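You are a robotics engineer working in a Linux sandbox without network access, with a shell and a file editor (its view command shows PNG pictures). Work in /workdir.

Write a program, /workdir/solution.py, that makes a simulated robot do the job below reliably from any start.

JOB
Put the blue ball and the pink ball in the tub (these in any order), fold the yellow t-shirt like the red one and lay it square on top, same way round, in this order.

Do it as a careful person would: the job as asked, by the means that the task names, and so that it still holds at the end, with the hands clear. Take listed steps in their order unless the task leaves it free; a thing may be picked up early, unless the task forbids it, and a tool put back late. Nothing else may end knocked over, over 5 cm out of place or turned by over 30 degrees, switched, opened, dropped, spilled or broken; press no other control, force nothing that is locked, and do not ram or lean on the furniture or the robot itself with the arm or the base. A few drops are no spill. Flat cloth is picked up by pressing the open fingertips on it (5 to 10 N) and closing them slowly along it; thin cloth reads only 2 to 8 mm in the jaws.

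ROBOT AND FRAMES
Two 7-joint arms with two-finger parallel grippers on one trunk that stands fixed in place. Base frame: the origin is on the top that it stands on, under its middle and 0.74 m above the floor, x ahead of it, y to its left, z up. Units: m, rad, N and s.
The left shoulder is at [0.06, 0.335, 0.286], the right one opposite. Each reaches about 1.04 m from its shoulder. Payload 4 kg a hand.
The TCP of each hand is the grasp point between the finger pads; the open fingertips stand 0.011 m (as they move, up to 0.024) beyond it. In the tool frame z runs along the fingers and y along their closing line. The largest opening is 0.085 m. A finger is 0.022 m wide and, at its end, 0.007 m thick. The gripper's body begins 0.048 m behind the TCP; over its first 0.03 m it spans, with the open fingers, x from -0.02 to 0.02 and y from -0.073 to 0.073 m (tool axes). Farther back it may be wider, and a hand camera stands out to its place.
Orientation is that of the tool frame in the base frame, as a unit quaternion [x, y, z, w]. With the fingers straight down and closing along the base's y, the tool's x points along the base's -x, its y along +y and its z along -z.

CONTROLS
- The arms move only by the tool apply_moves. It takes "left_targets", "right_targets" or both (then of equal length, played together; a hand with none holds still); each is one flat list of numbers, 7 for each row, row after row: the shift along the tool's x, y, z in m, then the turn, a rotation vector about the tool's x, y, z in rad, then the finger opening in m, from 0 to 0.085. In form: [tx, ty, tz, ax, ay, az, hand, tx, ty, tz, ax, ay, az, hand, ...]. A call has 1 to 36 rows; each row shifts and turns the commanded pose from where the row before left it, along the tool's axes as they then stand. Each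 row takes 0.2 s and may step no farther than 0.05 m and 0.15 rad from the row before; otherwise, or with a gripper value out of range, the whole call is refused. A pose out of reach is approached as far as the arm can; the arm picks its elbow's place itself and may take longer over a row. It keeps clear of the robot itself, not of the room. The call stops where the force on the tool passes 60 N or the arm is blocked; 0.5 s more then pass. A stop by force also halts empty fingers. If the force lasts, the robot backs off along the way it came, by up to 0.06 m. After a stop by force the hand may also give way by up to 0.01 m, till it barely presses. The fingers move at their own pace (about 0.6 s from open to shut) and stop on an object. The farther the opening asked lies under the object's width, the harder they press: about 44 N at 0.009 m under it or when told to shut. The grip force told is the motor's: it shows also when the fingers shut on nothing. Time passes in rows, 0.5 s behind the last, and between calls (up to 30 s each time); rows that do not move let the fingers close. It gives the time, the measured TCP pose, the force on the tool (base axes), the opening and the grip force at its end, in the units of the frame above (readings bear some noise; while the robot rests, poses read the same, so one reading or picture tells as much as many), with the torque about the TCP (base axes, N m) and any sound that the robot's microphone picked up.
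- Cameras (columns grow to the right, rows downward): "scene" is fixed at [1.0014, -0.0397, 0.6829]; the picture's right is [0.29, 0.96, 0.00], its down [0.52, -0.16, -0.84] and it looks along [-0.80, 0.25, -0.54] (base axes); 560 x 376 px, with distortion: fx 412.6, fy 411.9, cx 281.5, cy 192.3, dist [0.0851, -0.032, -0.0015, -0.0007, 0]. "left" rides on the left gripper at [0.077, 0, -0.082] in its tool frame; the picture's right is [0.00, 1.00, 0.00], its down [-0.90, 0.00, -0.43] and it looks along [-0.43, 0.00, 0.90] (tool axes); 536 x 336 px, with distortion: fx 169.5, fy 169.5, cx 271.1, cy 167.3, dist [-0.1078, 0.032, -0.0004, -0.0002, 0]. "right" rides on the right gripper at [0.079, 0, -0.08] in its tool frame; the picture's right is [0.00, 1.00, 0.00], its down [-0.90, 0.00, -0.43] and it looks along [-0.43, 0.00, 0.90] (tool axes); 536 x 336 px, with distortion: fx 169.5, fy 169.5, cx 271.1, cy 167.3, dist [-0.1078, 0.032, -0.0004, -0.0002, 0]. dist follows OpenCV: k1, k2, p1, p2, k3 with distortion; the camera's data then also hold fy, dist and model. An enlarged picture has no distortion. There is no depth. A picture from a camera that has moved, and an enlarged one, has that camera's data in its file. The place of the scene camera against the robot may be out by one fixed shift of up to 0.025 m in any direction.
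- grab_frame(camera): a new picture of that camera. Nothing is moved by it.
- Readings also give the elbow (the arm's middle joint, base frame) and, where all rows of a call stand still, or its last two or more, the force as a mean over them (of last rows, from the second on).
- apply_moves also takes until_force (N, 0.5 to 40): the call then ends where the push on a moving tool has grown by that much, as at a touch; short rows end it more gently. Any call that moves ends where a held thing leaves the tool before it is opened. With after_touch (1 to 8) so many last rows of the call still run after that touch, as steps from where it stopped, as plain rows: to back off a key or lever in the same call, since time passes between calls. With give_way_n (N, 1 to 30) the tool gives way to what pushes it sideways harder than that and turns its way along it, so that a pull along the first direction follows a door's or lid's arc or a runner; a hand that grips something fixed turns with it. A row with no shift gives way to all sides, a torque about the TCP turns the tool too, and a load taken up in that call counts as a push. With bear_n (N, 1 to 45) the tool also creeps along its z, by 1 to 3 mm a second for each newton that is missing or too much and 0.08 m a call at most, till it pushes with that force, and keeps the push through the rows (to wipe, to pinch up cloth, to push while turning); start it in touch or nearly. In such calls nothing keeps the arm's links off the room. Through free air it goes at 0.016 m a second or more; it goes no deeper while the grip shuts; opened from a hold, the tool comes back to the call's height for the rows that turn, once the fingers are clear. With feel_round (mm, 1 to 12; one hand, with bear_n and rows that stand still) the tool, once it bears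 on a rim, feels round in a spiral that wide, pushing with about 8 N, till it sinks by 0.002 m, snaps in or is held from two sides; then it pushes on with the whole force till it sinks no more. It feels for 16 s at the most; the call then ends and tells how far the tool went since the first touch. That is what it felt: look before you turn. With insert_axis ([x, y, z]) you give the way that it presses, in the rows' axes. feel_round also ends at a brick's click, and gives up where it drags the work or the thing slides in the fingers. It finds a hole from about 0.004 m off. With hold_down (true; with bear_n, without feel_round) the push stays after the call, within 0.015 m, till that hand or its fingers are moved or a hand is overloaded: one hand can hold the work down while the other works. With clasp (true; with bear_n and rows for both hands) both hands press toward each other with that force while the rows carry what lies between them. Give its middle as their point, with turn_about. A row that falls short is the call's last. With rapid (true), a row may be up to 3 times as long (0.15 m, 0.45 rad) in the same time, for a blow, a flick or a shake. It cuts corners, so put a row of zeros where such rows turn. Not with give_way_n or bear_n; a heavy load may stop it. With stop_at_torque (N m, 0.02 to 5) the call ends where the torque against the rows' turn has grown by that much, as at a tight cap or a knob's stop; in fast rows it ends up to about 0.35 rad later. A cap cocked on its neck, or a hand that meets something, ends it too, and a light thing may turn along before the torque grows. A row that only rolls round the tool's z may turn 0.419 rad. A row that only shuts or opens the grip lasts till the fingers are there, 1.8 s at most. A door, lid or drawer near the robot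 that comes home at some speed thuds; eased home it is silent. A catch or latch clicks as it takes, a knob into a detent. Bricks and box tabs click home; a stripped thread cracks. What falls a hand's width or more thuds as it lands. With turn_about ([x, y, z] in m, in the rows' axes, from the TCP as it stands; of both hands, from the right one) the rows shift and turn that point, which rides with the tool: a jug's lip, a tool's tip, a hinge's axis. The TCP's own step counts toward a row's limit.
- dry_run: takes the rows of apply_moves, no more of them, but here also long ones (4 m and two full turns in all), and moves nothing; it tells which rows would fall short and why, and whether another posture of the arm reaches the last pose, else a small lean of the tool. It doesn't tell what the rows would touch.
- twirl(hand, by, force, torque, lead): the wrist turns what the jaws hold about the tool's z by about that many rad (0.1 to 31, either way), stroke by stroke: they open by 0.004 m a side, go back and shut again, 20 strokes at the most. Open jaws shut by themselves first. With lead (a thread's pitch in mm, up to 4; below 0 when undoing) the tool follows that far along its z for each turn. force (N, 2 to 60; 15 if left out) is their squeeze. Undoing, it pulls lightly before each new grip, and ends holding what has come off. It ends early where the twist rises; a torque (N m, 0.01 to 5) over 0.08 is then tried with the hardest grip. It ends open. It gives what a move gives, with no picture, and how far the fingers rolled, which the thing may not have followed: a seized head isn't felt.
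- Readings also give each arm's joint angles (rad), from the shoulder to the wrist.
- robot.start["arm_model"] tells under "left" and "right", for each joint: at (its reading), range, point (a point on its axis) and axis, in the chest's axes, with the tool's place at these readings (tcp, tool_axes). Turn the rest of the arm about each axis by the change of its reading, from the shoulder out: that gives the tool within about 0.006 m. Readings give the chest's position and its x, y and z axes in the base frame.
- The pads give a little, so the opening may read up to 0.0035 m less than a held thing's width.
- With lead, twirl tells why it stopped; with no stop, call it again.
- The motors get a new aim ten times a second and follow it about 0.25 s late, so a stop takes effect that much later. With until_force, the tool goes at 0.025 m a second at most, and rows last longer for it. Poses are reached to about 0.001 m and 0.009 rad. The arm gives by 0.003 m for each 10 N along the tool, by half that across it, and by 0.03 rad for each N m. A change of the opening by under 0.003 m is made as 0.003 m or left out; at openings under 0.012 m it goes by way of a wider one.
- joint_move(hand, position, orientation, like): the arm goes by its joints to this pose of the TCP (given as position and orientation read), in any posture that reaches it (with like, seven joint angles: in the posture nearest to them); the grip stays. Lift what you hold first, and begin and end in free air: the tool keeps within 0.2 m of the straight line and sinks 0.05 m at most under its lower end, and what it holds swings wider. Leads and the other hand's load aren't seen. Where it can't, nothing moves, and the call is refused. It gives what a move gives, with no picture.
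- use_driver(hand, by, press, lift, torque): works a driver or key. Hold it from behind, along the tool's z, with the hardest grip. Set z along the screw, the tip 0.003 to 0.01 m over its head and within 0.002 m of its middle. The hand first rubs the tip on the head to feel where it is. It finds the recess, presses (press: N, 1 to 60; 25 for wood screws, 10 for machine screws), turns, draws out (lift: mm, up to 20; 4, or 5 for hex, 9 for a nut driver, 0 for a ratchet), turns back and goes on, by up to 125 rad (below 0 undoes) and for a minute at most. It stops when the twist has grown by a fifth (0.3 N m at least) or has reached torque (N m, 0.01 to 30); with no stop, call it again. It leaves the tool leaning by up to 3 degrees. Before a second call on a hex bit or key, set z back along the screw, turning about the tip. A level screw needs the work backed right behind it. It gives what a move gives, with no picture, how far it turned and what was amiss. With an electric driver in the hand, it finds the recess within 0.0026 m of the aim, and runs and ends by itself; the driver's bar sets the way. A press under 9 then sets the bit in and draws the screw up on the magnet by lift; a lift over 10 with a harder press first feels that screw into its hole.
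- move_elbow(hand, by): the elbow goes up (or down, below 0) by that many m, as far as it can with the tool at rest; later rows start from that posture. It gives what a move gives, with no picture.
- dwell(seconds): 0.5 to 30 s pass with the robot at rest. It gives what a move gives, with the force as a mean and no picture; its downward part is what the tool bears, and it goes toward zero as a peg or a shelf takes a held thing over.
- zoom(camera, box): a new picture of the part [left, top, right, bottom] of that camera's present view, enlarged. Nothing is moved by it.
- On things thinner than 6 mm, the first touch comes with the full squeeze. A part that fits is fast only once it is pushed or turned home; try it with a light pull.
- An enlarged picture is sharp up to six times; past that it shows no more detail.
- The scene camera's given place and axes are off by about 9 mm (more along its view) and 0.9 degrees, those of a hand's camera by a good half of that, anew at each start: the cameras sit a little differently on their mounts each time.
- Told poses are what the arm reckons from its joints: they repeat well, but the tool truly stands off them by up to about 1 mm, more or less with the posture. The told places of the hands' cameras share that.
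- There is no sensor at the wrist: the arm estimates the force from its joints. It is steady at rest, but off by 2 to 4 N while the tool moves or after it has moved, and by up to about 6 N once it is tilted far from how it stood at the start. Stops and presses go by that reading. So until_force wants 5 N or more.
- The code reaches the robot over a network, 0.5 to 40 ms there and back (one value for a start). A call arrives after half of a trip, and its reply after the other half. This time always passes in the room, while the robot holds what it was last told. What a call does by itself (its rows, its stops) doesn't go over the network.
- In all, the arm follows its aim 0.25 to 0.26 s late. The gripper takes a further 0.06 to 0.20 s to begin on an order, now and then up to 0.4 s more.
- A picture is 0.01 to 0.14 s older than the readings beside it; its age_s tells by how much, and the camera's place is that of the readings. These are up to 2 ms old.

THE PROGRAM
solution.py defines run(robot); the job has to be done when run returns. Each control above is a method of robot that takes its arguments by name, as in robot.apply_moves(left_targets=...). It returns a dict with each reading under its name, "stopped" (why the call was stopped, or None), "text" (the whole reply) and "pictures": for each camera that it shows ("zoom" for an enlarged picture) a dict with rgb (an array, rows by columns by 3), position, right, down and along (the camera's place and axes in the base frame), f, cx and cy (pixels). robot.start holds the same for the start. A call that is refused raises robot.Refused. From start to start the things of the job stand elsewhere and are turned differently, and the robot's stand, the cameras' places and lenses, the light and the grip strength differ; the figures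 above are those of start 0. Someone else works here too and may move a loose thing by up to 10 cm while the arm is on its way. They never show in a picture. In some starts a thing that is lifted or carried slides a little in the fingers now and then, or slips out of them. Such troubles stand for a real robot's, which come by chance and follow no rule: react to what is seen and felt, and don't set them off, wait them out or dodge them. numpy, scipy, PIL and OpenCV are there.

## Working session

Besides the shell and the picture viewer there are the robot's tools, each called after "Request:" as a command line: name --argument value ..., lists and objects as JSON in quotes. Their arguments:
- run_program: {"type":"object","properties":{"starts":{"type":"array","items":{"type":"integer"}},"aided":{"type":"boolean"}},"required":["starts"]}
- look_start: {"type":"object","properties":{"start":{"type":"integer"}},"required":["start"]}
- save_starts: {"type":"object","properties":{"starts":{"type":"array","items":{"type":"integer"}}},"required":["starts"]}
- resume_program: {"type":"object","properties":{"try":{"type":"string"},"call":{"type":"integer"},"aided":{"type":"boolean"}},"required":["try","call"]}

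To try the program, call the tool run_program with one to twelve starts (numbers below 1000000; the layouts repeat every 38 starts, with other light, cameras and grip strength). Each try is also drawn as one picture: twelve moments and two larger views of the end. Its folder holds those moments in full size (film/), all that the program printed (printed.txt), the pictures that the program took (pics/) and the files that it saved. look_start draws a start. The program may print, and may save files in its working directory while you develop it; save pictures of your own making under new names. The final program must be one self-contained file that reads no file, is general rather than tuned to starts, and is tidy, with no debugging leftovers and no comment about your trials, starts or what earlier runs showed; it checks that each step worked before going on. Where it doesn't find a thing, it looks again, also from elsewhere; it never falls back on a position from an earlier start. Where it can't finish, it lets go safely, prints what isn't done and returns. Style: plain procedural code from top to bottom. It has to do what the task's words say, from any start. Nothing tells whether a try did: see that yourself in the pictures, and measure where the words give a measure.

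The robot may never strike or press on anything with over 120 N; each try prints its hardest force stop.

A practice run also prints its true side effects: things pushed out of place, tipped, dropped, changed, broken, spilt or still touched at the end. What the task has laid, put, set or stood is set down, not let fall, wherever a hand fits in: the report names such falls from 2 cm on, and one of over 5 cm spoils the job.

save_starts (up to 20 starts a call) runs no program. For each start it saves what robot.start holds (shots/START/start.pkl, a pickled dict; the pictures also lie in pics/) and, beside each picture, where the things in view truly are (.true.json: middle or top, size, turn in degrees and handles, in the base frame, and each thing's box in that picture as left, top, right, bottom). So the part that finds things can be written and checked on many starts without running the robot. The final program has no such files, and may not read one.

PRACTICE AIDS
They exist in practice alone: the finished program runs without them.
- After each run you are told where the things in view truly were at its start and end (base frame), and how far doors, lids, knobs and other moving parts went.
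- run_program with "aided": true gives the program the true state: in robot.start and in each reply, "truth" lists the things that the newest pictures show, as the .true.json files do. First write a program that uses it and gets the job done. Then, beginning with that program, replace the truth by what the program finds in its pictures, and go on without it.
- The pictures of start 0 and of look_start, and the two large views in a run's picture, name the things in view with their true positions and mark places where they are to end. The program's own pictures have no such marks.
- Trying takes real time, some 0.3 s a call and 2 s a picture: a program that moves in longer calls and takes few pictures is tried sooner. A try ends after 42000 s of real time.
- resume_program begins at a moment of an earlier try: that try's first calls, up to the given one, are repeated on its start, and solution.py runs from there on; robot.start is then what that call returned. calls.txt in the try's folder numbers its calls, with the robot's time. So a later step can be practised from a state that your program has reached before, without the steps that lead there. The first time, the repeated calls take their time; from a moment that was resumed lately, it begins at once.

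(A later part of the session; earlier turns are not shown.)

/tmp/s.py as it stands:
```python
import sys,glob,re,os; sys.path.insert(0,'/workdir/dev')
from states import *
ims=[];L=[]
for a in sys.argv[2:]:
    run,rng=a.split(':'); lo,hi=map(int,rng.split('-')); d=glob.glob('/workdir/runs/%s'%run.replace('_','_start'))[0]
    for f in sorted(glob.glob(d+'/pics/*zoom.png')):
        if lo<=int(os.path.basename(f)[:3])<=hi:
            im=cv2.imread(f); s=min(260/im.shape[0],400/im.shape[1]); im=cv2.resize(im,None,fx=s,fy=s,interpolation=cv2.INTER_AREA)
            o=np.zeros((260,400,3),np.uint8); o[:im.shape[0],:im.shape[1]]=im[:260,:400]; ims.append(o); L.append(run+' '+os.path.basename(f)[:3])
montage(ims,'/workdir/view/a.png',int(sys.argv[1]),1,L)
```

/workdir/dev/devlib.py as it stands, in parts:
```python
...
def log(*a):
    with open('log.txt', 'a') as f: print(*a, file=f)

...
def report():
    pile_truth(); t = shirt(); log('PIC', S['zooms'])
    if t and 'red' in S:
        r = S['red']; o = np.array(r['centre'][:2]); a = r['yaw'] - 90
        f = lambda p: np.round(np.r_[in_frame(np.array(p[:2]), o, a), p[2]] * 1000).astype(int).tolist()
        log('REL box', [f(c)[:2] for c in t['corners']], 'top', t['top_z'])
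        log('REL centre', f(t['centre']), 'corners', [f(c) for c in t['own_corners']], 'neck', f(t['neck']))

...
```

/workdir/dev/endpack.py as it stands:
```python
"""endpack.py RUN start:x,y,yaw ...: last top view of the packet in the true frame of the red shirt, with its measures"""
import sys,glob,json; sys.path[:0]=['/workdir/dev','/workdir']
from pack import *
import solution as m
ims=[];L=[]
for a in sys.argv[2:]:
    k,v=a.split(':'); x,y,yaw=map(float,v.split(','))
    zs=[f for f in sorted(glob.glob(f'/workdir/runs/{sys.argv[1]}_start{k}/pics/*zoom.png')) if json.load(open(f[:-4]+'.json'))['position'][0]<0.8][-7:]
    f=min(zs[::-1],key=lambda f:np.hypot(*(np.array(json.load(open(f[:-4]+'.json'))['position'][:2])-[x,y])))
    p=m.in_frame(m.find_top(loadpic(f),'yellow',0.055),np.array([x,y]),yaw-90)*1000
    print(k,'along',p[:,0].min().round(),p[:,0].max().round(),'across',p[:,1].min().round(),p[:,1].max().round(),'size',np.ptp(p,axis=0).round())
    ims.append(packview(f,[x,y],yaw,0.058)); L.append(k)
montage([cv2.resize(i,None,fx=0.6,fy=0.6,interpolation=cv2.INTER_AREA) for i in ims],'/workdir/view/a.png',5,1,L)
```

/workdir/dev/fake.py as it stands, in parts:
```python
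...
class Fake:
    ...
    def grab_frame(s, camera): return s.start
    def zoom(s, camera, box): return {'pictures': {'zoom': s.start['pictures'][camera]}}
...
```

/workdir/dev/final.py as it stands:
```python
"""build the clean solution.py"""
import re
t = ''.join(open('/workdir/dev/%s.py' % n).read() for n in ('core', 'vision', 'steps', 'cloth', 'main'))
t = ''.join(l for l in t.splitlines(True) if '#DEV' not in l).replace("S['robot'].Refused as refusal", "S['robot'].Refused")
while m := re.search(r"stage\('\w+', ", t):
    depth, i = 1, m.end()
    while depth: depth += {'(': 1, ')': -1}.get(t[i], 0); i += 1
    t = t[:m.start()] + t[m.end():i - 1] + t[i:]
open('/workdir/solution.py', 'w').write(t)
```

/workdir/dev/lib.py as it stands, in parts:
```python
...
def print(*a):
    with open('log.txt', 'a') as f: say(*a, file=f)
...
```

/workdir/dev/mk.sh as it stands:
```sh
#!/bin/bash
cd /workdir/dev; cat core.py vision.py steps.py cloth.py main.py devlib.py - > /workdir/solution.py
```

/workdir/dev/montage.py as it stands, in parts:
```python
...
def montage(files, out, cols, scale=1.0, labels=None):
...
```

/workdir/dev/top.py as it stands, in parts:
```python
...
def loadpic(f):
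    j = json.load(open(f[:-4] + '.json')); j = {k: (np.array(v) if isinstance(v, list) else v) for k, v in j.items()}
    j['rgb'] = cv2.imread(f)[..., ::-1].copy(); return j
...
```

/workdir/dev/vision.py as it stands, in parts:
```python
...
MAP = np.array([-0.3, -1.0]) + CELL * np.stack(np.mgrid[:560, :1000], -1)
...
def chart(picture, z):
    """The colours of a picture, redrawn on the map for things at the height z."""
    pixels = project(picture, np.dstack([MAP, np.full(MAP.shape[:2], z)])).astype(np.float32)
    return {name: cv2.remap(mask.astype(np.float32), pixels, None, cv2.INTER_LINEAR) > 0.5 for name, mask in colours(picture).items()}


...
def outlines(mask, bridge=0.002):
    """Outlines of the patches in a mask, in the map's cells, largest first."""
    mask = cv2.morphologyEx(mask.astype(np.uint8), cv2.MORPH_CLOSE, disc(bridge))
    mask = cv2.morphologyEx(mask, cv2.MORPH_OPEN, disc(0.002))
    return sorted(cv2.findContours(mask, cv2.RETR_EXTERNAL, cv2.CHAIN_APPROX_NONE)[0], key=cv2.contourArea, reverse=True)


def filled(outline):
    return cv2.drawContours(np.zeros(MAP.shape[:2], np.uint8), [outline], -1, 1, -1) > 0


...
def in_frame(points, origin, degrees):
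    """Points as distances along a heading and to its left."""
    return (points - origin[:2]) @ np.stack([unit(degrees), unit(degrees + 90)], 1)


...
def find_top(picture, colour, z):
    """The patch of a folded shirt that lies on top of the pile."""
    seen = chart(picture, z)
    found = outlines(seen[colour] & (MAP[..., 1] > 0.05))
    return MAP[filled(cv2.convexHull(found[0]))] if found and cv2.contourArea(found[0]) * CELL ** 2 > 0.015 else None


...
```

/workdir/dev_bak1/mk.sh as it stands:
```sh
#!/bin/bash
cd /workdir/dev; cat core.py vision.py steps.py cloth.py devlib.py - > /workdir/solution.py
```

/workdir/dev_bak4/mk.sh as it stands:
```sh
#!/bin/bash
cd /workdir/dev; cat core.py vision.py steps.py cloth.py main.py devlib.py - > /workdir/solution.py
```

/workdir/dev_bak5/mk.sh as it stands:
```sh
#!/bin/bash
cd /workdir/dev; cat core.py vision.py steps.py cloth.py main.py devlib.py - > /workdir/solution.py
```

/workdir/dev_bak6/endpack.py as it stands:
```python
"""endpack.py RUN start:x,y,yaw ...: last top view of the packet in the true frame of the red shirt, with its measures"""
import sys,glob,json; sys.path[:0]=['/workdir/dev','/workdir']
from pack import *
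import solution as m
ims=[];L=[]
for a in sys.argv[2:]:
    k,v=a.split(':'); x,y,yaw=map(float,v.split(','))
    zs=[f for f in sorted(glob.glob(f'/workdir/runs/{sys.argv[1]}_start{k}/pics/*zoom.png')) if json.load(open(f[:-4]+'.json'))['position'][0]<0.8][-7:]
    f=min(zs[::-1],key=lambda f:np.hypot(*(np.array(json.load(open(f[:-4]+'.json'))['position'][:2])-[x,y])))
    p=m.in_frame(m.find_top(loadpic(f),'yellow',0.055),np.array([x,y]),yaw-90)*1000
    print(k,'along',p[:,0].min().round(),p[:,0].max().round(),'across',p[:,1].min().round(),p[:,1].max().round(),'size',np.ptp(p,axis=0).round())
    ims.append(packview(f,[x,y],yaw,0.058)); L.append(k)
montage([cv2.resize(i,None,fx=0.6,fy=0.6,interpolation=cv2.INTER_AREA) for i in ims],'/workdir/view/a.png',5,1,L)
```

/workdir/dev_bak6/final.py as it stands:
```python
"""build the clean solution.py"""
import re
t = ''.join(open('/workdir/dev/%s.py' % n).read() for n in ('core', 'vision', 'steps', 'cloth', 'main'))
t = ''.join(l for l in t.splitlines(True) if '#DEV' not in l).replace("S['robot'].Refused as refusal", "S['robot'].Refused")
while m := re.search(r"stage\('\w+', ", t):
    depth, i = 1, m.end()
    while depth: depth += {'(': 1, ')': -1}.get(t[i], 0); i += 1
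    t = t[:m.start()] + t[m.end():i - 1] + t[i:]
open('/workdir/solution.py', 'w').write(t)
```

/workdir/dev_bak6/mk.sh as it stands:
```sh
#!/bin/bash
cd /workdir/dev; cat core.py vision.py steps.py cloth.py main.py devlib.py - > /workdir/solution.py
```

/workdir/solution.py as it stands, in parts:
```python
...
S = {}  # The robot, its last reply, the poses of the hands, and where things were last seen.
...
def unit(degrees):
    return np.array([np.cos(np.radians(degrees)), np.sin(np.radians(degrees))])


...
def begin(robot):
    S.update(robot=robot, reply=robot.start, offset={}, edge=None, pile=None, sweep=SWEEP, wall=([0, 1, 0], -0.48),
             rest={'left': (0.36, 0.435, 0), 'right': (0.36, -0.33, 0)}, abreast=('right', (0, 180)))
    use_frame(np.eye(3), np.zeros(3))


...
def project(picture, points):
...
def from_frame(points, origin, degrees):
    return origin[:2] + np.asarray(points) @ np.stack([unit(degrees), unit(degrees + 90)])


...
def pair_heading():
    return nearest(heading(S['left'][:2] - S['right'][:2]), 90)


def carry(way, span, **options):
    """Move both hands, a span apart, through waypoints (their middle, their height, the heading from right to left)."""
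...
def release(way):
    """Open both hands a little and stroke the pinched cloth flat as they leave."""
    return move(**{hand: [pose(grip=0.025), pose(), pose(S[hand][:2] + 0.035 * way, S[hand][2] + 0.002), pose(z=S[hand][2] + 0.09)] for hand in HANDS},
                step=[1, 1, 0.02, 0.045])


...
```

```bash
cd /workdir; sed -n 294,362p runs/064_start196/log.txt | cut -c1-220
```

```text
STAGE page True 353
[t=361.5 n=36 real 7s strain 0.000@25] 
     L [0.305, 0.282, 0.244] yaw 0 lean [4.0, -1.0] err [0.0, -1.0, -5.0] w=0.0508 F=[-0.1, 0.4, 0.6] q7=20 elb [0.01, 0.04, -0.0] j [0.8, -0.2, 0.5]
     R [0.36, -0.33, 0.286] yaw 0 lean [0.0, 0.0] err [-1.0, 1.0, 0.0] w=0.04 F=[0.1, 0.5, -0.3] q7=-0 elb [-0.0, -0.0, -0.0] j [0.2, -0.0, 0.2]
[t=363.0 n=5 real 1s strain 0.000@0] 
     L [0.227, 0.214, 0.366] yaw 0 lean [8.0, 0.0] err [0.0, 1.0, -4.0] w=0.0853 F=[-0.3, 2.5, 0.6] q7=45 elb [0.01, 0.01, -0.0] j [0.9, -0.4, 0.1]
     R [0.36, -0.33, 0.286] yaw 0 lean [0.0, 0.0] err [-1.0, 1.0, 0.0] w=0.04 F=[0.1, 0.5, -0.1] q7=-0 elb [-0.0, -0.0, 0.0] j [0.2, -0.0, 0.2]
PACK tips -116 -72 -124 26 | shoulders -91 -81 -103 64 | fold 108 108 108 108 108 | uncovered 0 | far -100 -100 -100 -100 -100 -98 -96 -94 -92 | near 110 112 106 102 100 100 98 98 94 | [-0.     0.021] False
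RED [0.289, 0.215, 0.031] 180.0
GREEN [0.291, 0.203, 0.01] 177.0
SHIRT [0.286, 0.217, 0.053] [[0.321, 0.118, 0.047], [0.255, 0.14, 0.051], [0.259, 0.163, 0.058], [0.285, 0.18, 0.048]] neck [0.312, 0.104, 0.045] open 0.31 top 0.075
PIC 24
REL box [[-103, -98], [104, -87], [105, 91], [-93, 99]] top 0.075
REL centre [2, 3, 53] corners [[-97, -32, 47], [-75, 34, 51], [-52, 30, 58], [-35, 4, 48]] neck [-111, -23, 45]
[t=372.3 n=36 real 44s strain 0.000@32] 
     L [0.371, 0.126, 0.044] yaw 0 lean [-5.0, -0.0] err [-1.0, -6.0, 2.0] w=0.0035 F=[-0.4, 2.4, 14.3] q7=16 elb [-0.02, -0.03, -0.0] j [0.7, 0.6, 0.2]
     R [0.226, 0.126, 0.044] yaw 180 lean [5.0, -0.0] err [-1.0, 4.0, 4.0] w=0.0023 F=[-1.3, 0.1, 7.9] q7=84 elb [0.07, -0.02, -0.01] j [1.0, 0.7, -0.4]
[t=373.0 n=1 real 18s strain 0.000@0] 
     L [0.371, 0.126, 0.044] yaw 0 lean [-5.0, -0.0] err [-1.0, -6.0, 2.0] w=0.0035 F=[-0.6, 2.5, 14.3] q7=16 elb [-0.02, -0.03, -0.0] j [0.7, 0.6, 0.2]
     R [0.226, 0.126, 0.044] yaw 180 lean [5.0, -0.0] err [-1.0, 4.0, 4.0] w=0.0023 F=[-1.3, 0.2, 8.3] q7=84 elb [0.07, -0.02, -0.01] j [1.0, 0.7, -0.4]
[t=376.0 n=8 real 67s strain 0.000@32] 
     L [0.35, 0.128, 0.054] yaw -6 lean [-3.0, -1.0] err [-3.0, -5.0, -2.0] w=0.0032 F=[-1.2, 2.6, 4.6] q7=12 elb [-0.01, -0.02, -0.0] j [0.7, 0.5, 0.2]
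     R [0.204, 0.144, 0.054] yaw 174 lean [4.0, 1.0] err [-1.0, 1.0, 0.0] w=0.002 F=[0.8, -0.4, 1.5] q7=77 elb [0.07, -0.01, -0.01] j [1.1, 0.7, -0.4]
[t=378.2 n=6 real 41s strain 0.000@32] 
     L [0.35, 0.103, 0.144] yaw -6 lean [-4.0, -2.0] err [-2.0, -3.0, -2.0] w=0.0252 F=[0.5, 0.9, 0.2] q7=19 elb [-0.01, -0.02, -0.0] j [0.8, 0.3, 0.2]
     R [0.204, 0.12, 0.144] yaw 174 lean [4.0, 2.0] err [-1.0, 1.0, -0.0] w=0.0252 F=[-0.6, -0.9, -1.3] q7=81 elb [0.07, -0.01, -0.01] j [1.0, 0.5, -0.5]
STAGE square True 378
[t=386.5 n=36 real 6s strain 0.000@32] 
     L [0.262, 0.182, 0.302] yaw -2 lean [6.0, -0.0] err [-1.0, 0.0, -4.0] w=0.0684 F=[1.0, 1.6, 0.8] q7=43 elb [0.01, 0.02, -0.0] j [1.0, -0.2, 0.2]
     R [0.36, -0.33, 0.286] yaw 0 lean [0.0, 0.0] err [-1.0, 2.0, 0.0] w=0.04 F=[-1.7, 1.0, 0.3] q7=-0 elb [-0.0, -0.0, -0.0] j [0.3, -0.0, 0.3]
[t=387.6 n=3 real 1s strain 0.000@0] 
     L [0.227, 0.214, 0.366] yaw 0 lean [8.0, 0.0] err [-0.0, 1.0, -4.0] w=0.0853 F=[-1.1, 1.6, 1.2] q7=47 elb [0.02, 0.02, -0.0] j [1.0, -0.4, 0.1]
     R [0.36, -0.33, 0.286] yaw 0 lean [0.0, 0.0] err [-1.0, 2.0, 0.0] w=0.04 F=[-1.5, 1.2, 0.3] q7=-0 elb [-0.0, -0.0, -0.0] j [0.3, -0.0, 0.3]
PACK tips -112 -52 -122 48 | shoulders -86 -75 -102 85 | fold 104 104 106 106 106 | uncovered 0 | far -94 -94 -94 -92 -90 -88 -88 -88 -84 | near 116 114 112 110 106 104 104 104 102 | [-0.     0.006] False
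RED [0.283, 0.219, 0.031] -178.0
GREEN [0.287, 0.207, 0.01] 179.0
SHIRT [0.279, 0.216, 0.053] [[0.318, 0.124, 0.047], [0.252, 0.142, 0.049], [0.258, 0.164, 0.059], [0.281, 0.182, 0.048]] neck [0.291, 0.102, 0.042] open 0.3 top 0.075
PIC 25
REL box [[-112, -92], [95, -86], [93, 95], [-102, 108]] top 0.075
REL centre [-3, 4, 53] corners [[-96, -32, 47], [-76, 34, 49], [-54, 27, 59], [-37, 3, 48]] neck [-117, -4, 42]
[t=397.3 n=36 real 43s strain 0.000@32] 
     L [0.365, 0.128, 0.044] yaw 0 lean [-5.0, -0.0] err [-1.0, -4.0, 2.0] w=0.0 F=[0.7, 5.7, 12.8] q7=12 elb [-0.02, -0.04, -0.0] j [0.8, 0.6, 0.3]
     R [0.205, 0.126, 0.043] yaw 180 lean [-0.0, 0.0] err [-1.0, 4.0, 6.0] w=0.0023 F=[0.9, 0.5, 9.3] q7=89 elb [0.07, -0.02, -0.01] j [1.0, 0.7, -0.4]
[t=398.0 n=1 real 15s strain 0.000@0] 
     L [0.365, 0.128, 0.044] yaw 0 lean [-5.0, -0.0] err [-1.0, -4.0, 2.0] w=0.0 F=[0.5, 5.7, 13.0] q7=12 elb [-0.02, -0.04, -0.0] j [0.8, 0.6, 0.3]
     R [0.205, 0.126, 0.043] yaw 180 lean [-0.0, 0.0] err [-1.0, 4.0, 6.0] w=0.0023 F=[0.7, 0.7, 9.3] q7=89 elb [0.07, -0.02, -0.01] j [1.0, 0.7, -0.4]
[t=400.4 n=9 real 61s strain 0.000@0] 
     L [0.361, 0.128, 0.042] yaw 0 lean [-5.0, -0.0] err [0.0, -9.0, 4.0] w=0.002 F=[1.0, -5.1, 19.2] q7=12 elb [-0.02, -0.04, -0.0] j [0.8, 0.6, 0.3]
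[t=403.4 n=7 real 66s strain 0.000@32] 
     L [0.36, 0.136, 0.054] yaw -2 lean [-4.0, -0.0] err [-3.0, -3.0, -3.0] w=0.002 F=[-1.5, 0.3, 1.7] q7=10 elb [-0.02, -0.04, -0.0] j [0.8, 0.5, 0.3]
     R [0.198, 0.139, 0.054] yaw 178 lean [0.0, 0.0] err [-2.0, 1.0, 0.0] w=0.0023 F=[-0.4, 0.2, 1.6] q7=86 elb [0.07, -0.02, -0.01] j [1.0, 0.7, -0.4]
[t=405.7 n=6 real 44s strain 0.000@32] 
     L [0.36, 0.111, 0.144] yaw -2 lean [-4.0, -1.0] err [-3.0, -3.0, -3.0] w=0.0252 F=[-0.8, 1.9, 0.3] q7=18 elb [-0.02, -0.03, -0.0] j [0.8, 0.4, 0.3]
     R [0.198, 0.114, 0.144] yaw 178 lean [2.0, 1.0] err [-2.0, 1.0, -0.0] w=0.0252 F=[-2.1, -0.5, -0.7] q7=89 elb [0.07, -0.01, -0.01] j [1.0, 0.5, -0.4]
STAGE square True 406
[t=414.0 n=36 real 12s strain 0.000@32] 
     L [0.265, 0.185, 0.302] yaw -1 lean [6.0, -0.0] err [-2.0, 1.0, -3.0] w=0.0676 F=[-0.7, 1.0, 0.5] q7=45 elb [0.02, 0.03, -0.0] j [1.1, -0.2, 0.3]
     R [0.36, -0.33, 0.286] yaw 0 lean [0.0, 0.0] err [-1.0, 1.0, -0.0] w=0.0403 F=[-0.7, -0.1, -0.9] q7=0 elb [-0.0, -0.0, 0.0] j [0.3, -0.0, 0.3]
[t=415.1 n=3 real 1s strain 0.000@0] 
     L [0.227, 0.214, 0.366] yaw 0 lean [8.0, 0.0] err [-1.0, 3.0, -3.0] w=0.0853 F=[1.3, 1.0, -0.9] q7=50 elb [0.03, 0.03, -0.01] j [1.1, -0.4, 0.2]
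     R [0.36, -0.33, 0.286] yaw 0 lean [0.0, 0.0] err [-1.0, 1.0, -0.0] w=0.0403 F=[-0.8, -0.1, -1.0] q7=0 elb [-0.0, -0.0, 0.0] j [0.3, -0.0, 0.3]
PACK tips -126 -36 -120 56 | shoulders -104 -66 -94 93 | fold 84 86 88 90 90 | uncovered 4 | far -94 -96 -94 -94 -94 -96 -96 -88 -46 | near 118 116 114 104 102 102 100 96 94 | [-0.    -0.008] False
RED [0.281, 0.228, 0.031] -178.0
GREEN [0.285, 0.215, 0.01] 179.0
SHIRT [0.281, 0.199, 0.052] [[0.317, 0.108, 0.042], [0.251, 0.131, 0.048], [0.26, 0.152, 0.058], [0.284, 0.166, 0.048]] neck [0.281, 0.097, 0.015] open 0.29 top 0.073
PIC 26
REL box [[63, -95], [73, 85], [-117, 113], [-134, -87]] top 0.073
REL centre [-29, 1, 52] corners [[-121, -32, 42], [-96, 33, 48], [-75, 24, 58], [-62, -1, 48]] neck [-131, 5, 15]
STAGE neat False 415
```

```bash
cd /workdir; grep -n "39[0-9]\.\|40[0-9]\." runs/064_start196/calls.txt | cut -c1-120; grep -n "#DEV" dev/core.py dev/vision.py dev/steps.py dev/cloth.py dev/main.py | cut -c1-220; cat /tmp/dev.py
```

```text
163:163 397.3 s apply_moves
164:164 398.0 s apply_moves
165:165 400.4 s apply_moves
166:166 403.4 s apply_moves
167:167 405.7 s apply_moves
dev/core.py:113:        width = reading(hand, 'grip_width'); S[hand][6] = OPEN if width > 0.08 else 0 if width < 0.012 else width #DEV
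dev/core.py:117:    robot.start.setdefault('arm_model', pickle.load(open('/workdir/shots/25/start.pkl', 'rb'))['arm_model']) #DEV
dev/core.py:251:            log('   JOINT', hand, np.round(like, 2).tolist(), reading(hand, 'joint angles'), S['reply']['stopped']) #DEV
dev/core.py:254:            log('   JOINT REFUSED', refusal, np.round(like, 2).tolist()) #DEV
dev/core.py:263:        before = S['reply'] #DEV
dev/core.py:265:        log('   ELBOW', hand, round(drift[0], 2), round(drift.max(), 2), '->', np.round(elbow_drift(hand, path)[[0, -1]], 2), round(S['reply']['time'] - before['time'], 1), 's', np.round(before[S['real'][
dev/core.py:280:        note(part) #DEV
dev/core.py:289:            log('   SHORT') #DEV
dev/core.py:338:    S['seen'] = S['robot'].grab_frame(camera=camera) #DEV
dev/core.py:339:    return placed(S['seen']['pictures'][camera]) #DEV
dev/core.py:347:    S['zooms'] = S.get('zooms', -1) + 1 #DEV
dev/vision.py:165:    log('HEM', f"{flaw:.2f}/{area(shirt['patch']):.3f}", None if ends is None else np.round(ends, 3).tolist()) #DEV
dev/steps.py:78:        log('BALL', colour, ball, seen) #DEV
dev/steps.py:98:        log('TUB', tub, seen) #DEV
dev/steps.py:166:    log('SLIDE', np.round(way[[0, -1]], 3).tolist(), round(q[0, 3] - way[0, 2]), np.round(q[0, 4:6]), arm('left', q)[1].max().round(3), size(q[0, :2] - way[0, :2]).round(3)) #DEV
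dev/steps.py:225:    log('PILE', None if S['pile'] is None else np.round(S['pile'], 3).tolist()); pile_truth() #DEV
dev/steps.py:233:        log('TUB', None if tub is None else np.round(tub, 3).tolist()) #DEV
dev/cloth.py:19:        shirt() #DEV
dev/cloth.py:32:        log('CAL', hand, np.round(first, 4), np.round(second, 4), np.round(offset, 4), [round(area(shirt['print']), 4) for shirt in shirts]) #DEV
dev/cloth.py:121:    log('ACT', *(f"{hand[0]}{np.round(place * 100).astype(int)}" for hand, (place, _) in spots.items())) #DEV
dev/cloth.py:184:    log('GAUGE', np.round(g['frame'][0], 3), round(g['frame'][1]), 'neck', round(g['neck'] * 1000), *(f"{k} {' '.join(map(str, abs(np.round(g[k][::2] * 1000).astype(int))))} |" for k in ('hem', 'top', 'n
dev/cloth.py:197:    log('FLAT', np.round(flaws, 3).tolist()) #DEV
dev/cloth.py:326:    log('STRIP', np.round(flaws, 3).tolist()) #DEV
dev/cloth.py:346:    log('PACK', *(f"{k} {' '.join(map(str, np.round(np.ravel(p[k]) * 1000).astype(int)))} |" for k in p), np.round(packet_shift(p), 3), is_neat(p)); report() #DEV
dev/main.py:27:        stage('spread', True) #DEV
dev/main.py:68:        stage('edge', S['edge']) #DEV
dev/main.py:70:        stage('slant', slant) #DEV
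dev/main.py:78:        view(S['home'], 0.26); report() #DEV
PATIENCE = 1400
```

```bash
cd /workdir; cp solution.py sol_v3.py; cat > /tmp/sq.py <<'E'

def snap(tag):
    S['seen'] = S['robot'].grab_frame(camera='scene'); S['zooms'] = 0
    pic = S['seen']['pictures']['scene']
    px = project(pic, [[0.283 + d, 0.2 + e, z] for d in (-0.12, 0.12) for e in (-0.15, 0.15) for z in (0, 0.1)])
    S['robot'].zoom(camera='scene', box=[int(v) for v in np.r_[px.min(0), px.max(0)]])
    log('SNAP', tag); report()

def run(robot):
    begin(robot); S['edge'] = 0.474; S['aslant'] = False
    pile = np.array([0.289, 0.215, 90, 0.22, 0.18, 0.042])
    here, span = (S['left'][:2] + S['right'][:2]) / 2, 0.163
    (along, across), start = (0, 0.006), pair_heading()
    turn = start - np.degrees(across / 0.19)
    snap('pinched')
    way = [([0.012, 0], 0.085, start), ([0.012, across], 0.085, turn), ([along + 0.01, across], 0.054, turn)]
    way = [(from_frame(shift, here, pile[2]), z, turn) for shift, z, turn in way]
    carry(way[:2], span, step=0.015); snap('lifted')
    carry(way[2:], span, step=0.015); snap('down')
    release(-0.7 * unit(pile[2])); snap('released')
E
dev/mk.sh < /tmp/sq.py
```

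```text
(no output)
```

Request:
resume_program --try "064_start196" --call 165 --aided true

```text
start 196: the program ran to its end; ended at 407 s after 11 calls; force stops 0; side effects: ld pile was pushed out of place; picture: runs/065_start196/film.png
truly, at the start (base frame, m): blue ball middle [0.408, 0.443, 0.024], turned 17.0 degrees; tub top [0.418, 0.65, 0.004], turned -97.0 degrees; pink ball middle [0.287, 0.31, 0.024], turned -44.0 degrees; yellow t-shirt middle [0.257, -0.053, 0.029], its own corners (two of the hem, then the upper outer ends) [[0.324, -0.019, 0.002], [0.293, -0.013, 0.001], [0.206, -0.089, 0.001], [0.335, 0.02, 0.002]], the middle of its top edge [0.325, -0.068, 0.036], 22% lying open; tub middle [0.418, 0.65, 0.015], turned -97.0 degrees; folded red t-shirt middle [0.226, 0.658, 0.031], turned 88.0 degrees
truly, at the end (base frame, m): blue ball middle [0.408, 0.841, 0.029], turned 103.0 degrees; tub top [0.422, 0.878, 0.004], turned -97.0 degrees; pink ball middle [0.433, 0.886, 0.029], turned 20.0 degrees; yellow t-shirt middle [0.282, 0.189, 0.052], its own corners (two of the hem, then the upper outer ends) [[0.315, 0.096, 0.042], [0.25, 0.121, 0.048], [0.259, 0.141, 0.058], [0.283, 0.155, 0.048]], the middle of its top edge [0.278, 0.086, 0.018], 29% lying open; folded red t-shirt middle [0.282, 0.219, 0.031], turned -179.0 degrees; folded green t-shirt middle [0.285, 0.205, 0.01], turned 178.0 degrees
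```

```bash
cd /workdir; grep "SNAP\|REL c\|RED\|  [LR] " runs/065_start196/log.txt | cut -c1-170; python - <<'E'
import sys,glob; sys.path.insert(0,'dev')
from top import *
fs=sorted(glob.glob('runs/065_start196/pics/*zoom.png'))
montage([cv2.resize(cv2.imread(f),None,fx=0.7,fy=0.7) for f in fs],'view/a.png',2,1,['pinched','lifted','down','released'])
E
```

```text
SNAP pinched
RED [0.283, 0.225, 0.031] -179.0
REL centre [-29, 0, 52] corners [[-120, -34, 46], [-94, 33, 47], [-75, 23, 58], [-62, -2, 49]] neck [-136, -2, 45]
     L [0.357, 0.129, 0.085] yaw -2 lean [-5.0, -1.0] err [-4.0, 5.0, -8.0] w=0.002 F=[0.3, 0.9, 0.2] q7=12 elb [-0.02, -0.04, -0.0] j [0.8, 0.5, 0.3]
     R [0.195, 0.142, 0.085] yaw 178 lean [0.0, 0.0] err [0.0, -1.0, -5.0] w=0.0023 F=[-0.3, -0.5, -1.1] q7=87 elb [0.08, -0.01, -0.01] j [1.0, 0.7, -0.4]
SNAP lifted
RED [0.281, 0.228, 0.031] -178.0
REL centre [-27, 1, 55] corners [[-122, -32, 47], [-96, 34, 51], [-75, 25, 59], [-62, 0, 48]] neck [-120, 8, 78]
     L [0.357, 0.127, 0.054] yaw -2 lean [-5.0, -1.0] err [-4.0, 5.0, -6.0] w=0.002 F=[-2.0, 1.4, 7.1] q7=10 elb [-0.02, -0.04, -0.0] j [0.8, 0.5, 0.3]
     R [0.195, 0.14, 0.054] yaw 178 lean [0.0, 0.0] err [0.0, 0.0, -3.0] w=0.0023 F=[-1.7, -0.4, 5.4] q7=86 elb [0.08, -0.02, -0.01] j [1.0, 0.7, -0.4]
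SNAP down
RED [0.281, 0.228, 0.031] -178.0
REL centre [-27, 1, 53] corners [[-122, -32, 48], [-96, 34, 47], [-76, 25, 57], [-62, 0, 48]] neck [-115, 10, 64]
     L [0.357, 0.102, 0.144] yaw -2 lean [-5.0, -2.0] err [-3.0, 5.0, -7.0] w=0.0252 F=[-1.1, 2.7, -0.1] q7=19 elb [-0.02, -0.03, -0.0] j [0.8, 0.4, 0.3]
     R [0.195, 0.116, 0.144] yaw 178 lean [2.0, 1.0] err [-0.0, -0.0, -5.0] w=0.0252 F=[-1.2, 0.2, -1.5] q7=88 elb [0.07, -0.01, -0.01] j [1.0, 0.6, -0.5]
SNAP released
RED [0.282, 0.219, 0.031] -179.0
REL centre [-29, 1, 52] corners [[-124, -31, 42], [-97, 34, 48], [-78, 24, 58], [-64, 0, 48]] neck [-132, 6, 17]
```

View /workdir/view/a.png

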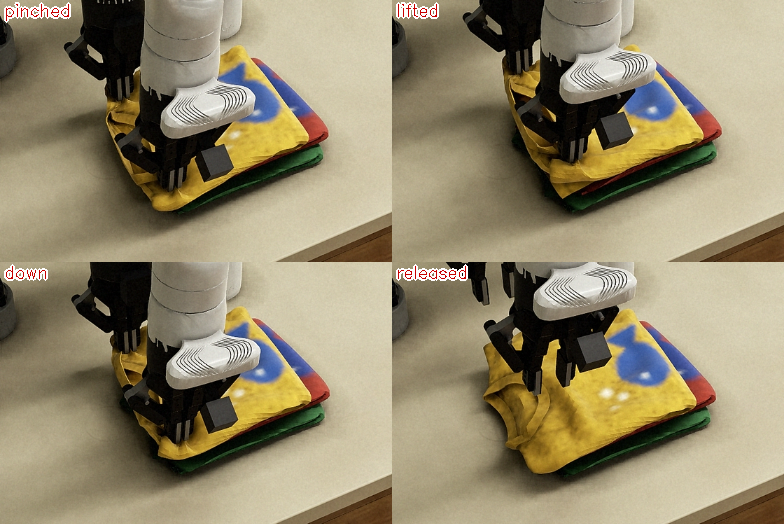

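```bash
cd /workdir; python dev/final.py; cmp solution.py sol_v3.py; grep -c "log(\|stage\|pickle\|DEV" solution.py; python - <<'E'
import random,glob,re
used={int(re.search(r'start(\d+)',d)[1]) for d in glob.glob('runs/*_start*')}
r=random.SystemRandom()
ks=r.sample([k for k in range(38) if k!=19],11)+[19]
s=[k+38*r.randrange(200,900) for k in ks]
print(ks,s,set(s)&used)
E
```

```text
0
[10, 16, 15, 24, 0, 17, 23, 29, 27, 13, 8, 19] [33792, 11074, 13885, 18226, 22496, 18447, 27687, 27693, 31605, 15289, 24176, 34029] set()
```

Request:
run_program --starts '[33792,11074,13885,18226,22496,18447,27687,27693,31605,15289,24176,34029]'

```text
start 33792: the program ran to its end; ended at 447 s after 195 calls; force stops 0; side effects: none; picture: runs/066_start33792/film.png
truly, at the start (base frame, m): blue ball middle [0.249, 0.528, 0.024], turned 107.0 degrees; tub top [0.23, 0.675, 0.004], turned 95.0 degrees; pink ball middle [0.253, 0.26, 0.024], turned -145.0 degrees; yellow t-shirt middle [0.119, -0.13, 0.029], its own corners (two of the hem, then the upper outer ends) [[0.19, -0.105, 0.002], [0.16, -0.095, 0.001], [0.065, -0.161, 0.001], [0.206, -0.067, 0.002]], the middle of its top edge [0.186, -0.153, 0.036], 23% lying open; tub middle [0.23, 0.675, 0.015], turned 95.0 degrees
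truly, at the end (base frame, m): blue ball middle [0.222, 0.664, 0.029], turned 170.0 degrees; tub top [0.229, 0.675, 0.004], turned 95.0 degrees; pink ball middle [0.236, 0.713, 0.031], turned -74.0 degrees; yellow t-shirt middle [0.027, 0.549, 0.054], its own corners (two of the hem, then the upper outer ends) [[-0.059, 0.497, 0.044], [-0.07, 0.561, 0.046], [0.016, 0.484, 0.051], [-0.003, 0.54, 0.051]], the middle of its top edge [-0.073, 0.486, 0.043], 29% lying open; folded red t-shirt middle [0.023, 0.542, 0.031], turned 115.0 degrees; folded green t-shirt middle [0.015, 0.538, 0.01], turned 113.0 degrees; tub middle [0.229, 0.675, 0.015], turned 95.0 degrees

start 11074: the program ran to its end; ended at 915 s after 358 calls; force stops 0; side effects: none; picture: runs/066_start11074/film.png
truly, at the start (base frame, m): blue ball middle [0.28, 0.292, 0.024], turned -165.0 degrees; tub top [0.337, 0.588, 0.004], turned 108.0 degrees; pink ball middle [0.371, 0.431, 0.024], turned -128.0 degrees; yellow t-shirt middle [0.206, -0.125, 0.029], its own corners (two of the hem, then the upper outer ends) [[0.28, -0.142, 0.002], [0.259, -0.118, 0.001], [0.144, -0.122, 0.001], [0.313, -0.118, 0.002]], the middle of its top edge [0.25, -0.18, 0.036], 23% lying open; tub middle [0.337, 0.588, 0.015], turned 108.0 degrees; folded red t-shirt middle [0.123, 0.549, 0.031], turned 109.0 degrees; folded green t-shirt middle [0.114, 0.539, 0.01], turned 106.0 degrees
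truly, at the end (base frame, m): blue ball middle [0.346, 0.598, 0.029], turned 89.0 degrees; tub top [0.342, 0.585, 0.004], turned 107.0 degrees; pink ball middle [0.351, 0.548, 0.028], turned 147.0 degrees; yellow t-shirt middle [0.124, 0.553, 0.055], its own corners (two of the hem, then the upper outer ends) [[0.03, 0.524, 0.051], [0.029, 0.539, 0.052], [0.1, 0.509, 0.051], [0.087, 0.554, 0.061]], the middle of its top edge [0.018, 0.548, 0.049], 26% lying open; folded red t-shirt middle [0.12, 0.546, 0.031], turned 96.0 degrees; folded green t-shirt middle [0.107, 0.538, 0.01], turned 93.0 degrees; tub middle [0.342, 0.585, 0.015], turned 107.0 degrees

start 13885: the program ran to its end; ended at 756 s after 296 calls; force stops 0; side effects: none; picture: runs/066_start13885/film.png
truly, at the start (base frame, m): blue ball middle [0.369, 0.483, 0.024], turned -143.0 degrees; tub top [0.348, 0.61, 0.004], turned 92.0 degrees; pink ball middle [0.28, 0.391, 0.024], turned -92.0 degrees; yellow t-shirt middle [0.228, -0.164, 0.029], its own corners (two of the hem, then the upper outer ends) [[0.303, -0.176, 0.002], [0.281, -0.153, 0.001], [0.166, -0.163, 0.001], [0.334, -0.151, 0.002]], the middle of its top edge [0.274, -0.216, 0.036], 23% lying open; tub middle [0.348, 0.61, 0.015], turned 92.0 degrees; folded red t-shirt middle [0.143, 0.567, 0.031], turned 107.0 degrees; folded green t-shirt middle [0.134, 0.556, 0.01], turned 104.0 degrees
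truly, at the end (base frame, m): blue ball middle [0.356, 0.621, 0.029], turned -147.0 degrees; tub top [0.35, 0.609, 0.004], turned 92.0 degrees; pink ball middle [0.357, 0.571, 0.028], turned 28.0 degrees; yellow t-shirt middle [0.146, 0.576, 0.056], its own corners (two of the hem, then the upper outer ends) [[0.049, 0.533, 0.046], [0.069, 0.61, 0.048], [0.132, 0.591, 0.049], [0.114, 0.567, 0.061]], the middle of its top edge [0.04, 0.558, 0.043], 27% lying open; folded red t-shirt middle [0.142, 0.565, 0.031], turned 94.0 degrees; folded green t-shirt middle [0.131, 0.557, 0.01], turned 93.0 degrees; tub middle [0.35, 0.609, 0.015], turned 92.0 degrees

start 18226: the program ran to its end; ended at 472 s after 193 calls; force stops 0; side effects: none; picture: runs/066_start18226/film.png
truly, at the start (base frame, m): blue ball middle [0.311, 0.491, 0.024], turned 176.0 degrees; tub top [0.336, 0.77, 0.004], turned 93.0 degrees; pink ball middle [0.324, 0.64, 0.024], turned -91.0 degrees; yellow t-shirt middle [0.21, 0.036, 0.029], its own corners (two of the hem, then the upper outer ends) [[0.283, 0.018, 0.002], [0.263, 0.042, 0.001], [0.148, 0.041, 0.001], [0.317, 0.041, 0.002]], the middle of its top edge [0.252, -0.02, 0.036], 23% lying open; folded red t-shirt middle [0.105, 0.691, 0.031], turned 87.0 degrees; folded green t-shirt middle [0.095, 0.691, 0.01], turned 84.0 degrees; tub middle [0.336, 0.77, 0.015], turned 93.0 degrees
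truly, at the end (base frame, m): blue ball middle [0.348, 0.733, 0.028], turned 106.0 degrees; tub top [0.339, 0.771, 0.004], turned 93.0 degrees; pink ball middle [0.333, 0.785, 0.029], turned -42.0 degrees; yellow t-shirt middle [0.112, 0.681, 0.056], its own corners (two of the hem, then the upper outer ends) [[0.05, 0.668, 0.05], [0.024, 0.704, 0.046], [0.08, 0.654, 0.057], [0.061, 0.677, 0.063]], the middle of its top edge [0.003, 0.655, 0.043], 28% lying open; folded red t-shirt middle [0.099, 0.668, 0.031], turned 101.0 degrees; folded green t-shirt middle [0.088, 0.648, 0.01], turned 103.0 degrees

start 22496: the program ran to its end; ended at 462 s after 201 calls; force stops 0; side effects: none; picture: runs/066_start22496/film.png
truly, at the start (base frame, m): blue ball middle [0.358, 0.517, 0.024], turned 163.0 degrees; tub top [0.361, 0.664, 0.004], turned 86.0 degrees; pink ball middle [0.341, 0.338, 0.024], turned 61.0 degrees; yellow t-shirt middle [0.253, -0.112, 0.029], its own corners (two of the hem, then the upper outer ends) [[0.327, -0.099, 0.002], [0.299, -0.085, 0.001], [0.194, -0.132, 0.001], [0.349, -0.065, 0.002]], the middle of its top edge [0.314, -0.146, 0.036], 23% lying open; tub middle [0.361, 0.664, 0.015], turned 86.0 degrees; folded red t-shirt middle [0.133, 0.515, 0.031], turned 104.0 degrees; folded green t-shirt middle [0.123, 0.502, 0.01], turned 101.0 degrees
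truly, at the end (base frame, m): blue ball middle [0.369, 0.62, 0.03], turned -158.0 degrees; tub top [0.362, 0.661, 0.004], turned 85.0 degrees; pink ball middle [0.359, 0.69, 0.028], turned 130.0 degrees; yellow t-shirt middle [0.141, 0.544, 0.055], its own corners (two of the hem, then the upper outer ends) [[0.045, 0.51, 0.047], [0.062, 0.58, 0.044], [0.095, 0.523, 0.05], [0.104, 0.542, 0.055]], the middle of its top edge [0.024, 0.532, 0.043], 28% lying open; folded red t-shirt middle [0.126, 0.535, 0.031], turned 92.0 degrees; folded green t-shirt middle [0.116, 0.527, 0.01], turned 93.0 degrees; tub middle [0.362, 0.661, 0.015], turned 85.0 degrees

start 18447: the program ran to its end; ended at 420 s after 181 calls; force stops 0; side effects: none; picture: runs/066_start18447/film.png
truly, at the start (base frame, m): blue ball middle [0.384, 0.55, 0.024], turned 69.0 degrees; tub top [0.326, 0.725, 0.004], turned 90.0 degrees; pink ball middle [0.38, 0.301, 0.024], turned -173.0 degrees; yellow t-shirt middle [0.289, -0.041, 0.029], its own corners (two of the hem, then the upper outer ends) [[0.362, -0.063, 0.002], [0.343, -0.038, 0.001], [0.228, -0.032, 0.001], [0.397, -0.042, 0.002]], the middle of its top edge [0.329, -0.099, 0.036], 23% lying open; tub middle [0.326, 0.725, 0.015], turned 90.0 degrees; folded red t-shirt middle [0.126, 0.553, 0.031], turned 82.0 degrees; folded green t-shirt middle [0.116, 0.557, 0.01], turned 79.0 degrees
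truly, at the end (base frame, m): blue ball middle [0.319, 0.683, 0.029], turned 141.0 degrees; tub top [0.326, 0.723, 0.004], turned 90.0 degrees; pink ball middle [0.318, 0.736, 0.029], turned -82.0 degrees; yellow t-shirt middle [0.121, 0.552, 0.057], its own corners (two of the hem, then the upper outer ends) [[0.031, 0.51, 0.049], [0.041, 0.557, 0.05], [0.104, 0.549, 0.064], [0.085, 0.559, 0.061]], the middle of its top edge [0.009, 0.544, 0.043], 27% lying open; folded red t-shirt middle [0.12, 0.549, 0.031], turned 95.0 degrees; folded green t-shirt middle [0.109, 0.542, 0.01], turned 93.0 degrees

start 27687: the program ran to its end; ended at 455 s after 189 calls; force stops 0; side effects: none; picture: runs/066_start27687/film.png
truly, at the start (base frame, m): blue ball middle [0.336, 0.443, 0.024], turned -92.0 degrees; tub top [0.335, 0.566, 0.004], turned 72.0 degrees; pink ball middle [0.314, 0.245, 0.024], turned 93.0 degrees; yellow t-shirt middle [0.223, -0.103, 0.029], its own corners (two of the hem, then the upper outer ends) [[0.295, -0.126, 0.002], [0.277, -0.1, 0.001], [0.162, -0.093, 0.001], [0.33, -0.106, 0.002]], the middle of its top edge [0.262, -0.161, 0.036], 22% lying open; tub middle [0.335, 0.566, 0.015], turned 72.0 degrees; folded red t-shirt middle [0.102, 0.537, 0.031], turned 92.0 degrees; folded green t-shirt middle [0.092, 0.532, 0.01], turned 90.0 degrees
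truly, at the end (base frame, m): blue ball middle [0.322, 0.558, 0.029], turned -45.0 degrees; tub top [0.333, 0.566, 0.004], turned 71.0 degrees; pink ball middle [0.343, 0.604, 0.028], turned 142.0 degrees; yellow t-shirt middle [0.103, 0.543, 0.054], its own corners (two of the hem, then the upper outer ends) [[0.014, 0.501, 0.043], [0.026, 0.583, 0.052], [0.06, 0.563, 0.05], [0.071, 0.535, 0.047]], the middle of its top edge [-0.005, 0.526, 0.043], 28% lying open; folded red t-shirt middle [0.095, 0.535, 0.031], turned 95.0 degrees; folded green t-shirt middle [0.083, 0.528, 0.01], turned 92.0 degrees; tub middle [0.333, 0.566, 0.015], turned 71.0 degrees

start 27693: the program ran to its end; ended at 447 s after 188 calls; force stops 0; side effects: none; picture: runs/066_start27693/film.png
truly, at the start (base frame, m): blue ball middle [0.292, 0.27, 0.024], turned -17.0 degrees; tub top [0.403, 0.54, 0.004], turned 92.0 degrees; pink ball middle [0.275, 0.363, 0.024], turned 39.0 degrees; yellow t-shirt middle [0.223, -0.101, 0.029], its own corners (two of the hem, then the upper outer ends) [[0.293, -0.071, 0.002], [0.262, -0.064, 0.001], [0.171, -0.134, 0.001], [0.306, -0.033, 0.002]], the middle of its top edge [0.291, -0.12, 0.036], 22% lying open; tub middle [0.403, 0.54, 0.015], turned 92.0 degrees; folded red t-shirt middle [0.165, 0.556, 0.031], turned 73.0 degrees; folded green t-shirt middle [0.156, 0.554, 0.01], turned 70.0 degrees
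truly, at the end (base frame, m): blue ball middle [0.414, 0.497, 0.028], turned 63.0 degrees; tub top [0.405, 0.535, 0.004], turned 92.0 degrees; pink ball middle [0.395, 0.565, 0.029], turned 99.0 degrees; yellow t-shirt middle [0.152, 0.561, 0.06], its own corners (two of the hem, then the upper outer ends) [[0.051, 0.545, 0.046], [0.051, 0.588, 0.045], [0.129, 0.54, 0.062], [0.137, 0.572, 0.072]], the middle of its top edge [0.046, 0.567, 0.051], 26% lying open; folded red t-shirt middle [0.16, 0.554, 0.031], turned 88.0 degrees; folded green t-shirt middle [0.15, 0.554, 0.01], turned 85.0 degrees; tub middle [0.405, 0.535, 0.015], turned 92.0 degrees

start 31605: the program ran to its end; ended at 510 s after 213 calls; force stops 0; side effects: none; picture: runs/066_start31605/film.png
truly, at the start (base frame, m): blue ball middle [0.332, 0.316, 0.024], turned -11.0 degrees; tub top [0.359, 0.64, 0.004], turned -84.0 degrees; pink ball middle [0.244, 0.365, 0.024], turned -53.0 degrees; yellow t-shirt middle [0.29, -0.06, 0.029], its own corners (two of the hem, then the upper outer ends) [[0.364, -0.045, 0.002], [0.335, -0.031, 0.001], [0.232, -0.082, 0.001], [0.384, -0.009, 0.002]], the middle of its top edge [0.352, -0.092, 0.036], 23% lying open; tub middle [0.359, 0.64, 0.015], turned -84.0 degrees; folded red t-shirt middle [0.157, 0.592, 0.031], turned 81.0 degrees; folded green t-shirt middle [0.147, 0.595, 0.01], turned 79.0 degrees
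truly, at the end (base frame, m): blue ball middle [0.354, 0.672, 0.028], turned 73.0 degrees; tub top [0.361, 0.639, 0.004], turned -86.0 degrees; pink ball middle [0.372, 0.6, 0.029], turned 34.0 degrees; yellow t-shirt middle [0.151, 0.595, 0.056], its own corners (two of the hem, then the upper outer ends) [[0.067, 0.576, 0.051], [0.094, 0.618, 0.054], [0.126, 0.553, 0.051], [0.117, 0.593, 0.059]], the middle of its top edge [0.042, 0.582, 0.043], 27% lying open; folded red t-shirt middle [0.151, 0.592, 0.031], turned 95.0 degrees; folded green t-shirt middle [0.139, 0.585, 0.01], turned 93.0 degrees; tub middle [0.361, 0.639, 0.015], turned -86.0 degrees

start 15289: the program ran to its end; ended at 1293 s after 498 calls; force stops 0; side effects: none; picture: runs/066_start15289/film.png
truly, at the start (base frame, m): blue ball middle [0.418, 0.559, 0.024], turned 89.0 degrees; tub top [0.397, 0.686, 0.004], turned 92.0 degrees; pink ball middle [0.398, 0.388, 0.024], turned 56.0 degrees; yellow t-shirt middle [0.296, -0.073, 0.029], its own corners (two of the hem, then the upper outer ends) [[0.363, -0.037, 0.002], [0.331, -0.033, 0.001], [0.247, -0.111, 0.001], [0.372, 0.002, 0.002]], the middle of its top edge [0.365, -0.086, 0.036], 23% lying open; tub middle [0.397, 0.686, 0.015], turned 92.0 degrees; folded red t-shirt middle [0.177, 0.603, 0.031], turned 93.0 degrees; folded green t-shirt middle [0.166, 0.598, 0.01], turned 90.0 degrees
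truly, at the end (base frame, m): blue ball middle [0.388, 0.693, 0.03], turned 128.0 degrees; tub top [0.398, 0.686, 0.004], turned 90.0 degrees; pink ball middle [0.405, 0.647, 0.028], turned -146.0 degrees; yellow t-shirt middle [0.177, 0.597, 0.055], its own corners (two of the hem, then the upper outer ends) [[0.086, 0.571, 0.052], [0.119, 0.63, 0.051], [0.135, 0.544, 0.055], [0.13, 0.582, 0.054]], the middle of its top edge [0.054, 0.576, 0.043], 29% lying open; folded red t-shirt middle [0.169, 0.598, 0.031], turned 92.0 degrees; folded green t-shirt middle [0.159, 0.581, 0.01], turned 95.0 degrees

start 24176: the program ran to its end; ended at 449 s after 191 calls; force stops 0; side effects: none; picture: runs/066_start24176/film.png
truly, at the start (base frame, m): blue ball middle [0.395, 0.614, 0.024], turned 82.0 degrees; tub top [0.332, 0.747, 0.004], turned 85.0 degrees; pink ball middle [0.411, 0.338, 0.024], turned -4.0 degrees; yellow t-shirt middle [0.295, -0.08, 0.029], its own corners (two of the hem, then the upper outer ends) [[0.36, -0.042, 0.002], [0.329, -0.038, 0.001], [0.247, -0.12, 0.001], [0.368, -0.002, 0.002]], the middle of its top edge [0.364, -0.091, 0.036], 22% lying open; tub middle [0.332, 0.747, 0.015], turned 85.0 degrees; folded red t-shirt middle [0.196, 0.532, 0.031], turned 83.0 degrees; folded green t-shirt middle [0.186, 0.536, 0.01], turned 80.0 degrees
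truly, at the end (base frame, m): blue ball middle [0.34, 0.76, 0.029], turned 19.0 degrees; tub top [0.332, 0.748, 0.004], turned 85.0 degrees; pink ball middle [0.323, 0.714, 0.028], turned -104.0 degrees; yellow t-shirt middle [0.199, 0.537, 0.055], its own corners (two of the hem, then the upper outer ends) [[0.126, 0.522, 0.045], [0.138, 0.569, 0.054], [0.179, 0.505, 0.054], [0.159, 0.54, 0.052]], the middle of its top edge [0.079, 0.516, 0.043], 29% lying open; folded red t-shirt middle [0.19, 0.535, 0.031], turned 95.0 degrees; folded green t-shirt middle [0.178, 0.53, 0.01], turned 93.0 degrees

start 34029: the program ran to its end; ended at 563 s after 227 calls; force stops 0; side effects: none; picture: runs/066_start34029/film.png
truly, at the start (base frame, m): blue ball middle [0.396, -0.626, 0.024], turned -19.0 degrees; tub top [0.54, -0.77, 0.004], turned -20.0 degrees; pink ball middle [0.356, -0.455, 0.024], turned -41.0 degrees; yellow t-shirt middle [0.097, -0.163, 0.029], its own corners (two of the hem, then the upper outer ends) [[0.045, -0.218, 0.002], [0.076, -0.213, 0.001], [0.132, -0.112, 0.001], [0.048, -0.258, 0.002]], the middle of its top edge [0.027, -0.172, 0.036], 22% lying open
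truly, at the end (base frame, m): blue ball middle [0.51, -0.753, 0.028], turned -46.0 degrees; tub top [0.54, -0.77, 0.004], turned -21.0 degrees; pink ball middle [0.575, -0.777, 0.028], turned -63.0 degrees; yellow t-shirt middle [0.58, -0.508, 0.054], its own corners (two of the hem, then the upper outer ends) [[0.644, -0.441, 0.05], [0.662, -0.468, 0.05], [0.577, -0.48, 0.061], [0.625, -0.496, 0.059]], the middle of its top edge [0.666, -0.434, 0.043], 28% lying open; folded red t-shirt middle [0.585, -0.499, 0.031], turned -49.0 degrees; folded green t-shirt middle [0.589, -0.489, 0.01], turned -46.0 degrees; tub middle [0.54, -0.77, 0.015], turned -21.0 degrees
```

```bash
cd /workdir; for d in runs/066_*; do echo $d: $(cat $d/printed.txt); done; python - <<'E'
import re
t=open('dev/endpack.py').read()
t=t.replace("    p=m.in_frame(m.find_top(loadpic(f),'yellow',0.055),np.array([x,y]),yaw-90)*1000","    p=m.in_frame(m.MAP[m.filled(cv2.convexHull(m.outlines(m.chart(loadpic(f),0.055)['yellow'])[0]))],np.array([x,y]),yaw-90)*1000")
open('dev/endpack.py','w').write(t)
E
python dev/endpack.py 066 33792:0.023,0.542,115 11074:0.12,0.546,96 13885:0.142,0.565,94 18226:0.099,0.668,101 22496:0.126,0.535,92 18447:0.12,0.549,95 27687:0.095,0.535,95 27693:0.16,0.554,88 31605:0.151,0.592,95 15289:0.169,0.598,92 24176:0.19,0.535,95 34029:0.585,-0.499,-49
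```

```text
runs/066_start11074:
runs/066_start13885:
runs/066_start15289:
runs/066_start18226:
runs/066_start18447:
runs/066_start22496:
runs/066_start24176:
runs/066_start27687:
runs/066_start27693:
runs/066_start31605:
runs/066_start33792:
runs/066_start34029:
33792 along -114.0 116.0 across -82.0 105.0 size [230. 187.]
11074 along -105.0 114.0 across -84.0 99.0 size [219. 183.]
13885 along -109.0 110.0 across -89.0 100.0 size [220. 189.]
18226 along -111.0 117.0 across -99.0 101.0 size [228. 200.]
22496 along -109.0 109.0 across -85.0 103.0 size [218. 188.]
18447 along -114.0 117.0 across -99.0 88.0 size [230. 187.]
27687 along -108.0 115.0 across -96.0 106.0 size [224. 202.]
27693 along -111.0 93.0 across -91.0 90.0 size [204. 181.]
31605 along -120.0 100.0 across -85.0 102.0 size [219. 187.]
15289 along -125.0 115.0 across -106.0 93.0 size [240. 199.]
24176 along -115.0 110.0 across -100.0 89.0 size [224. 190.]
34029 along -126.0 108.0 across -98.0 97.0 size [234. 195.]
```

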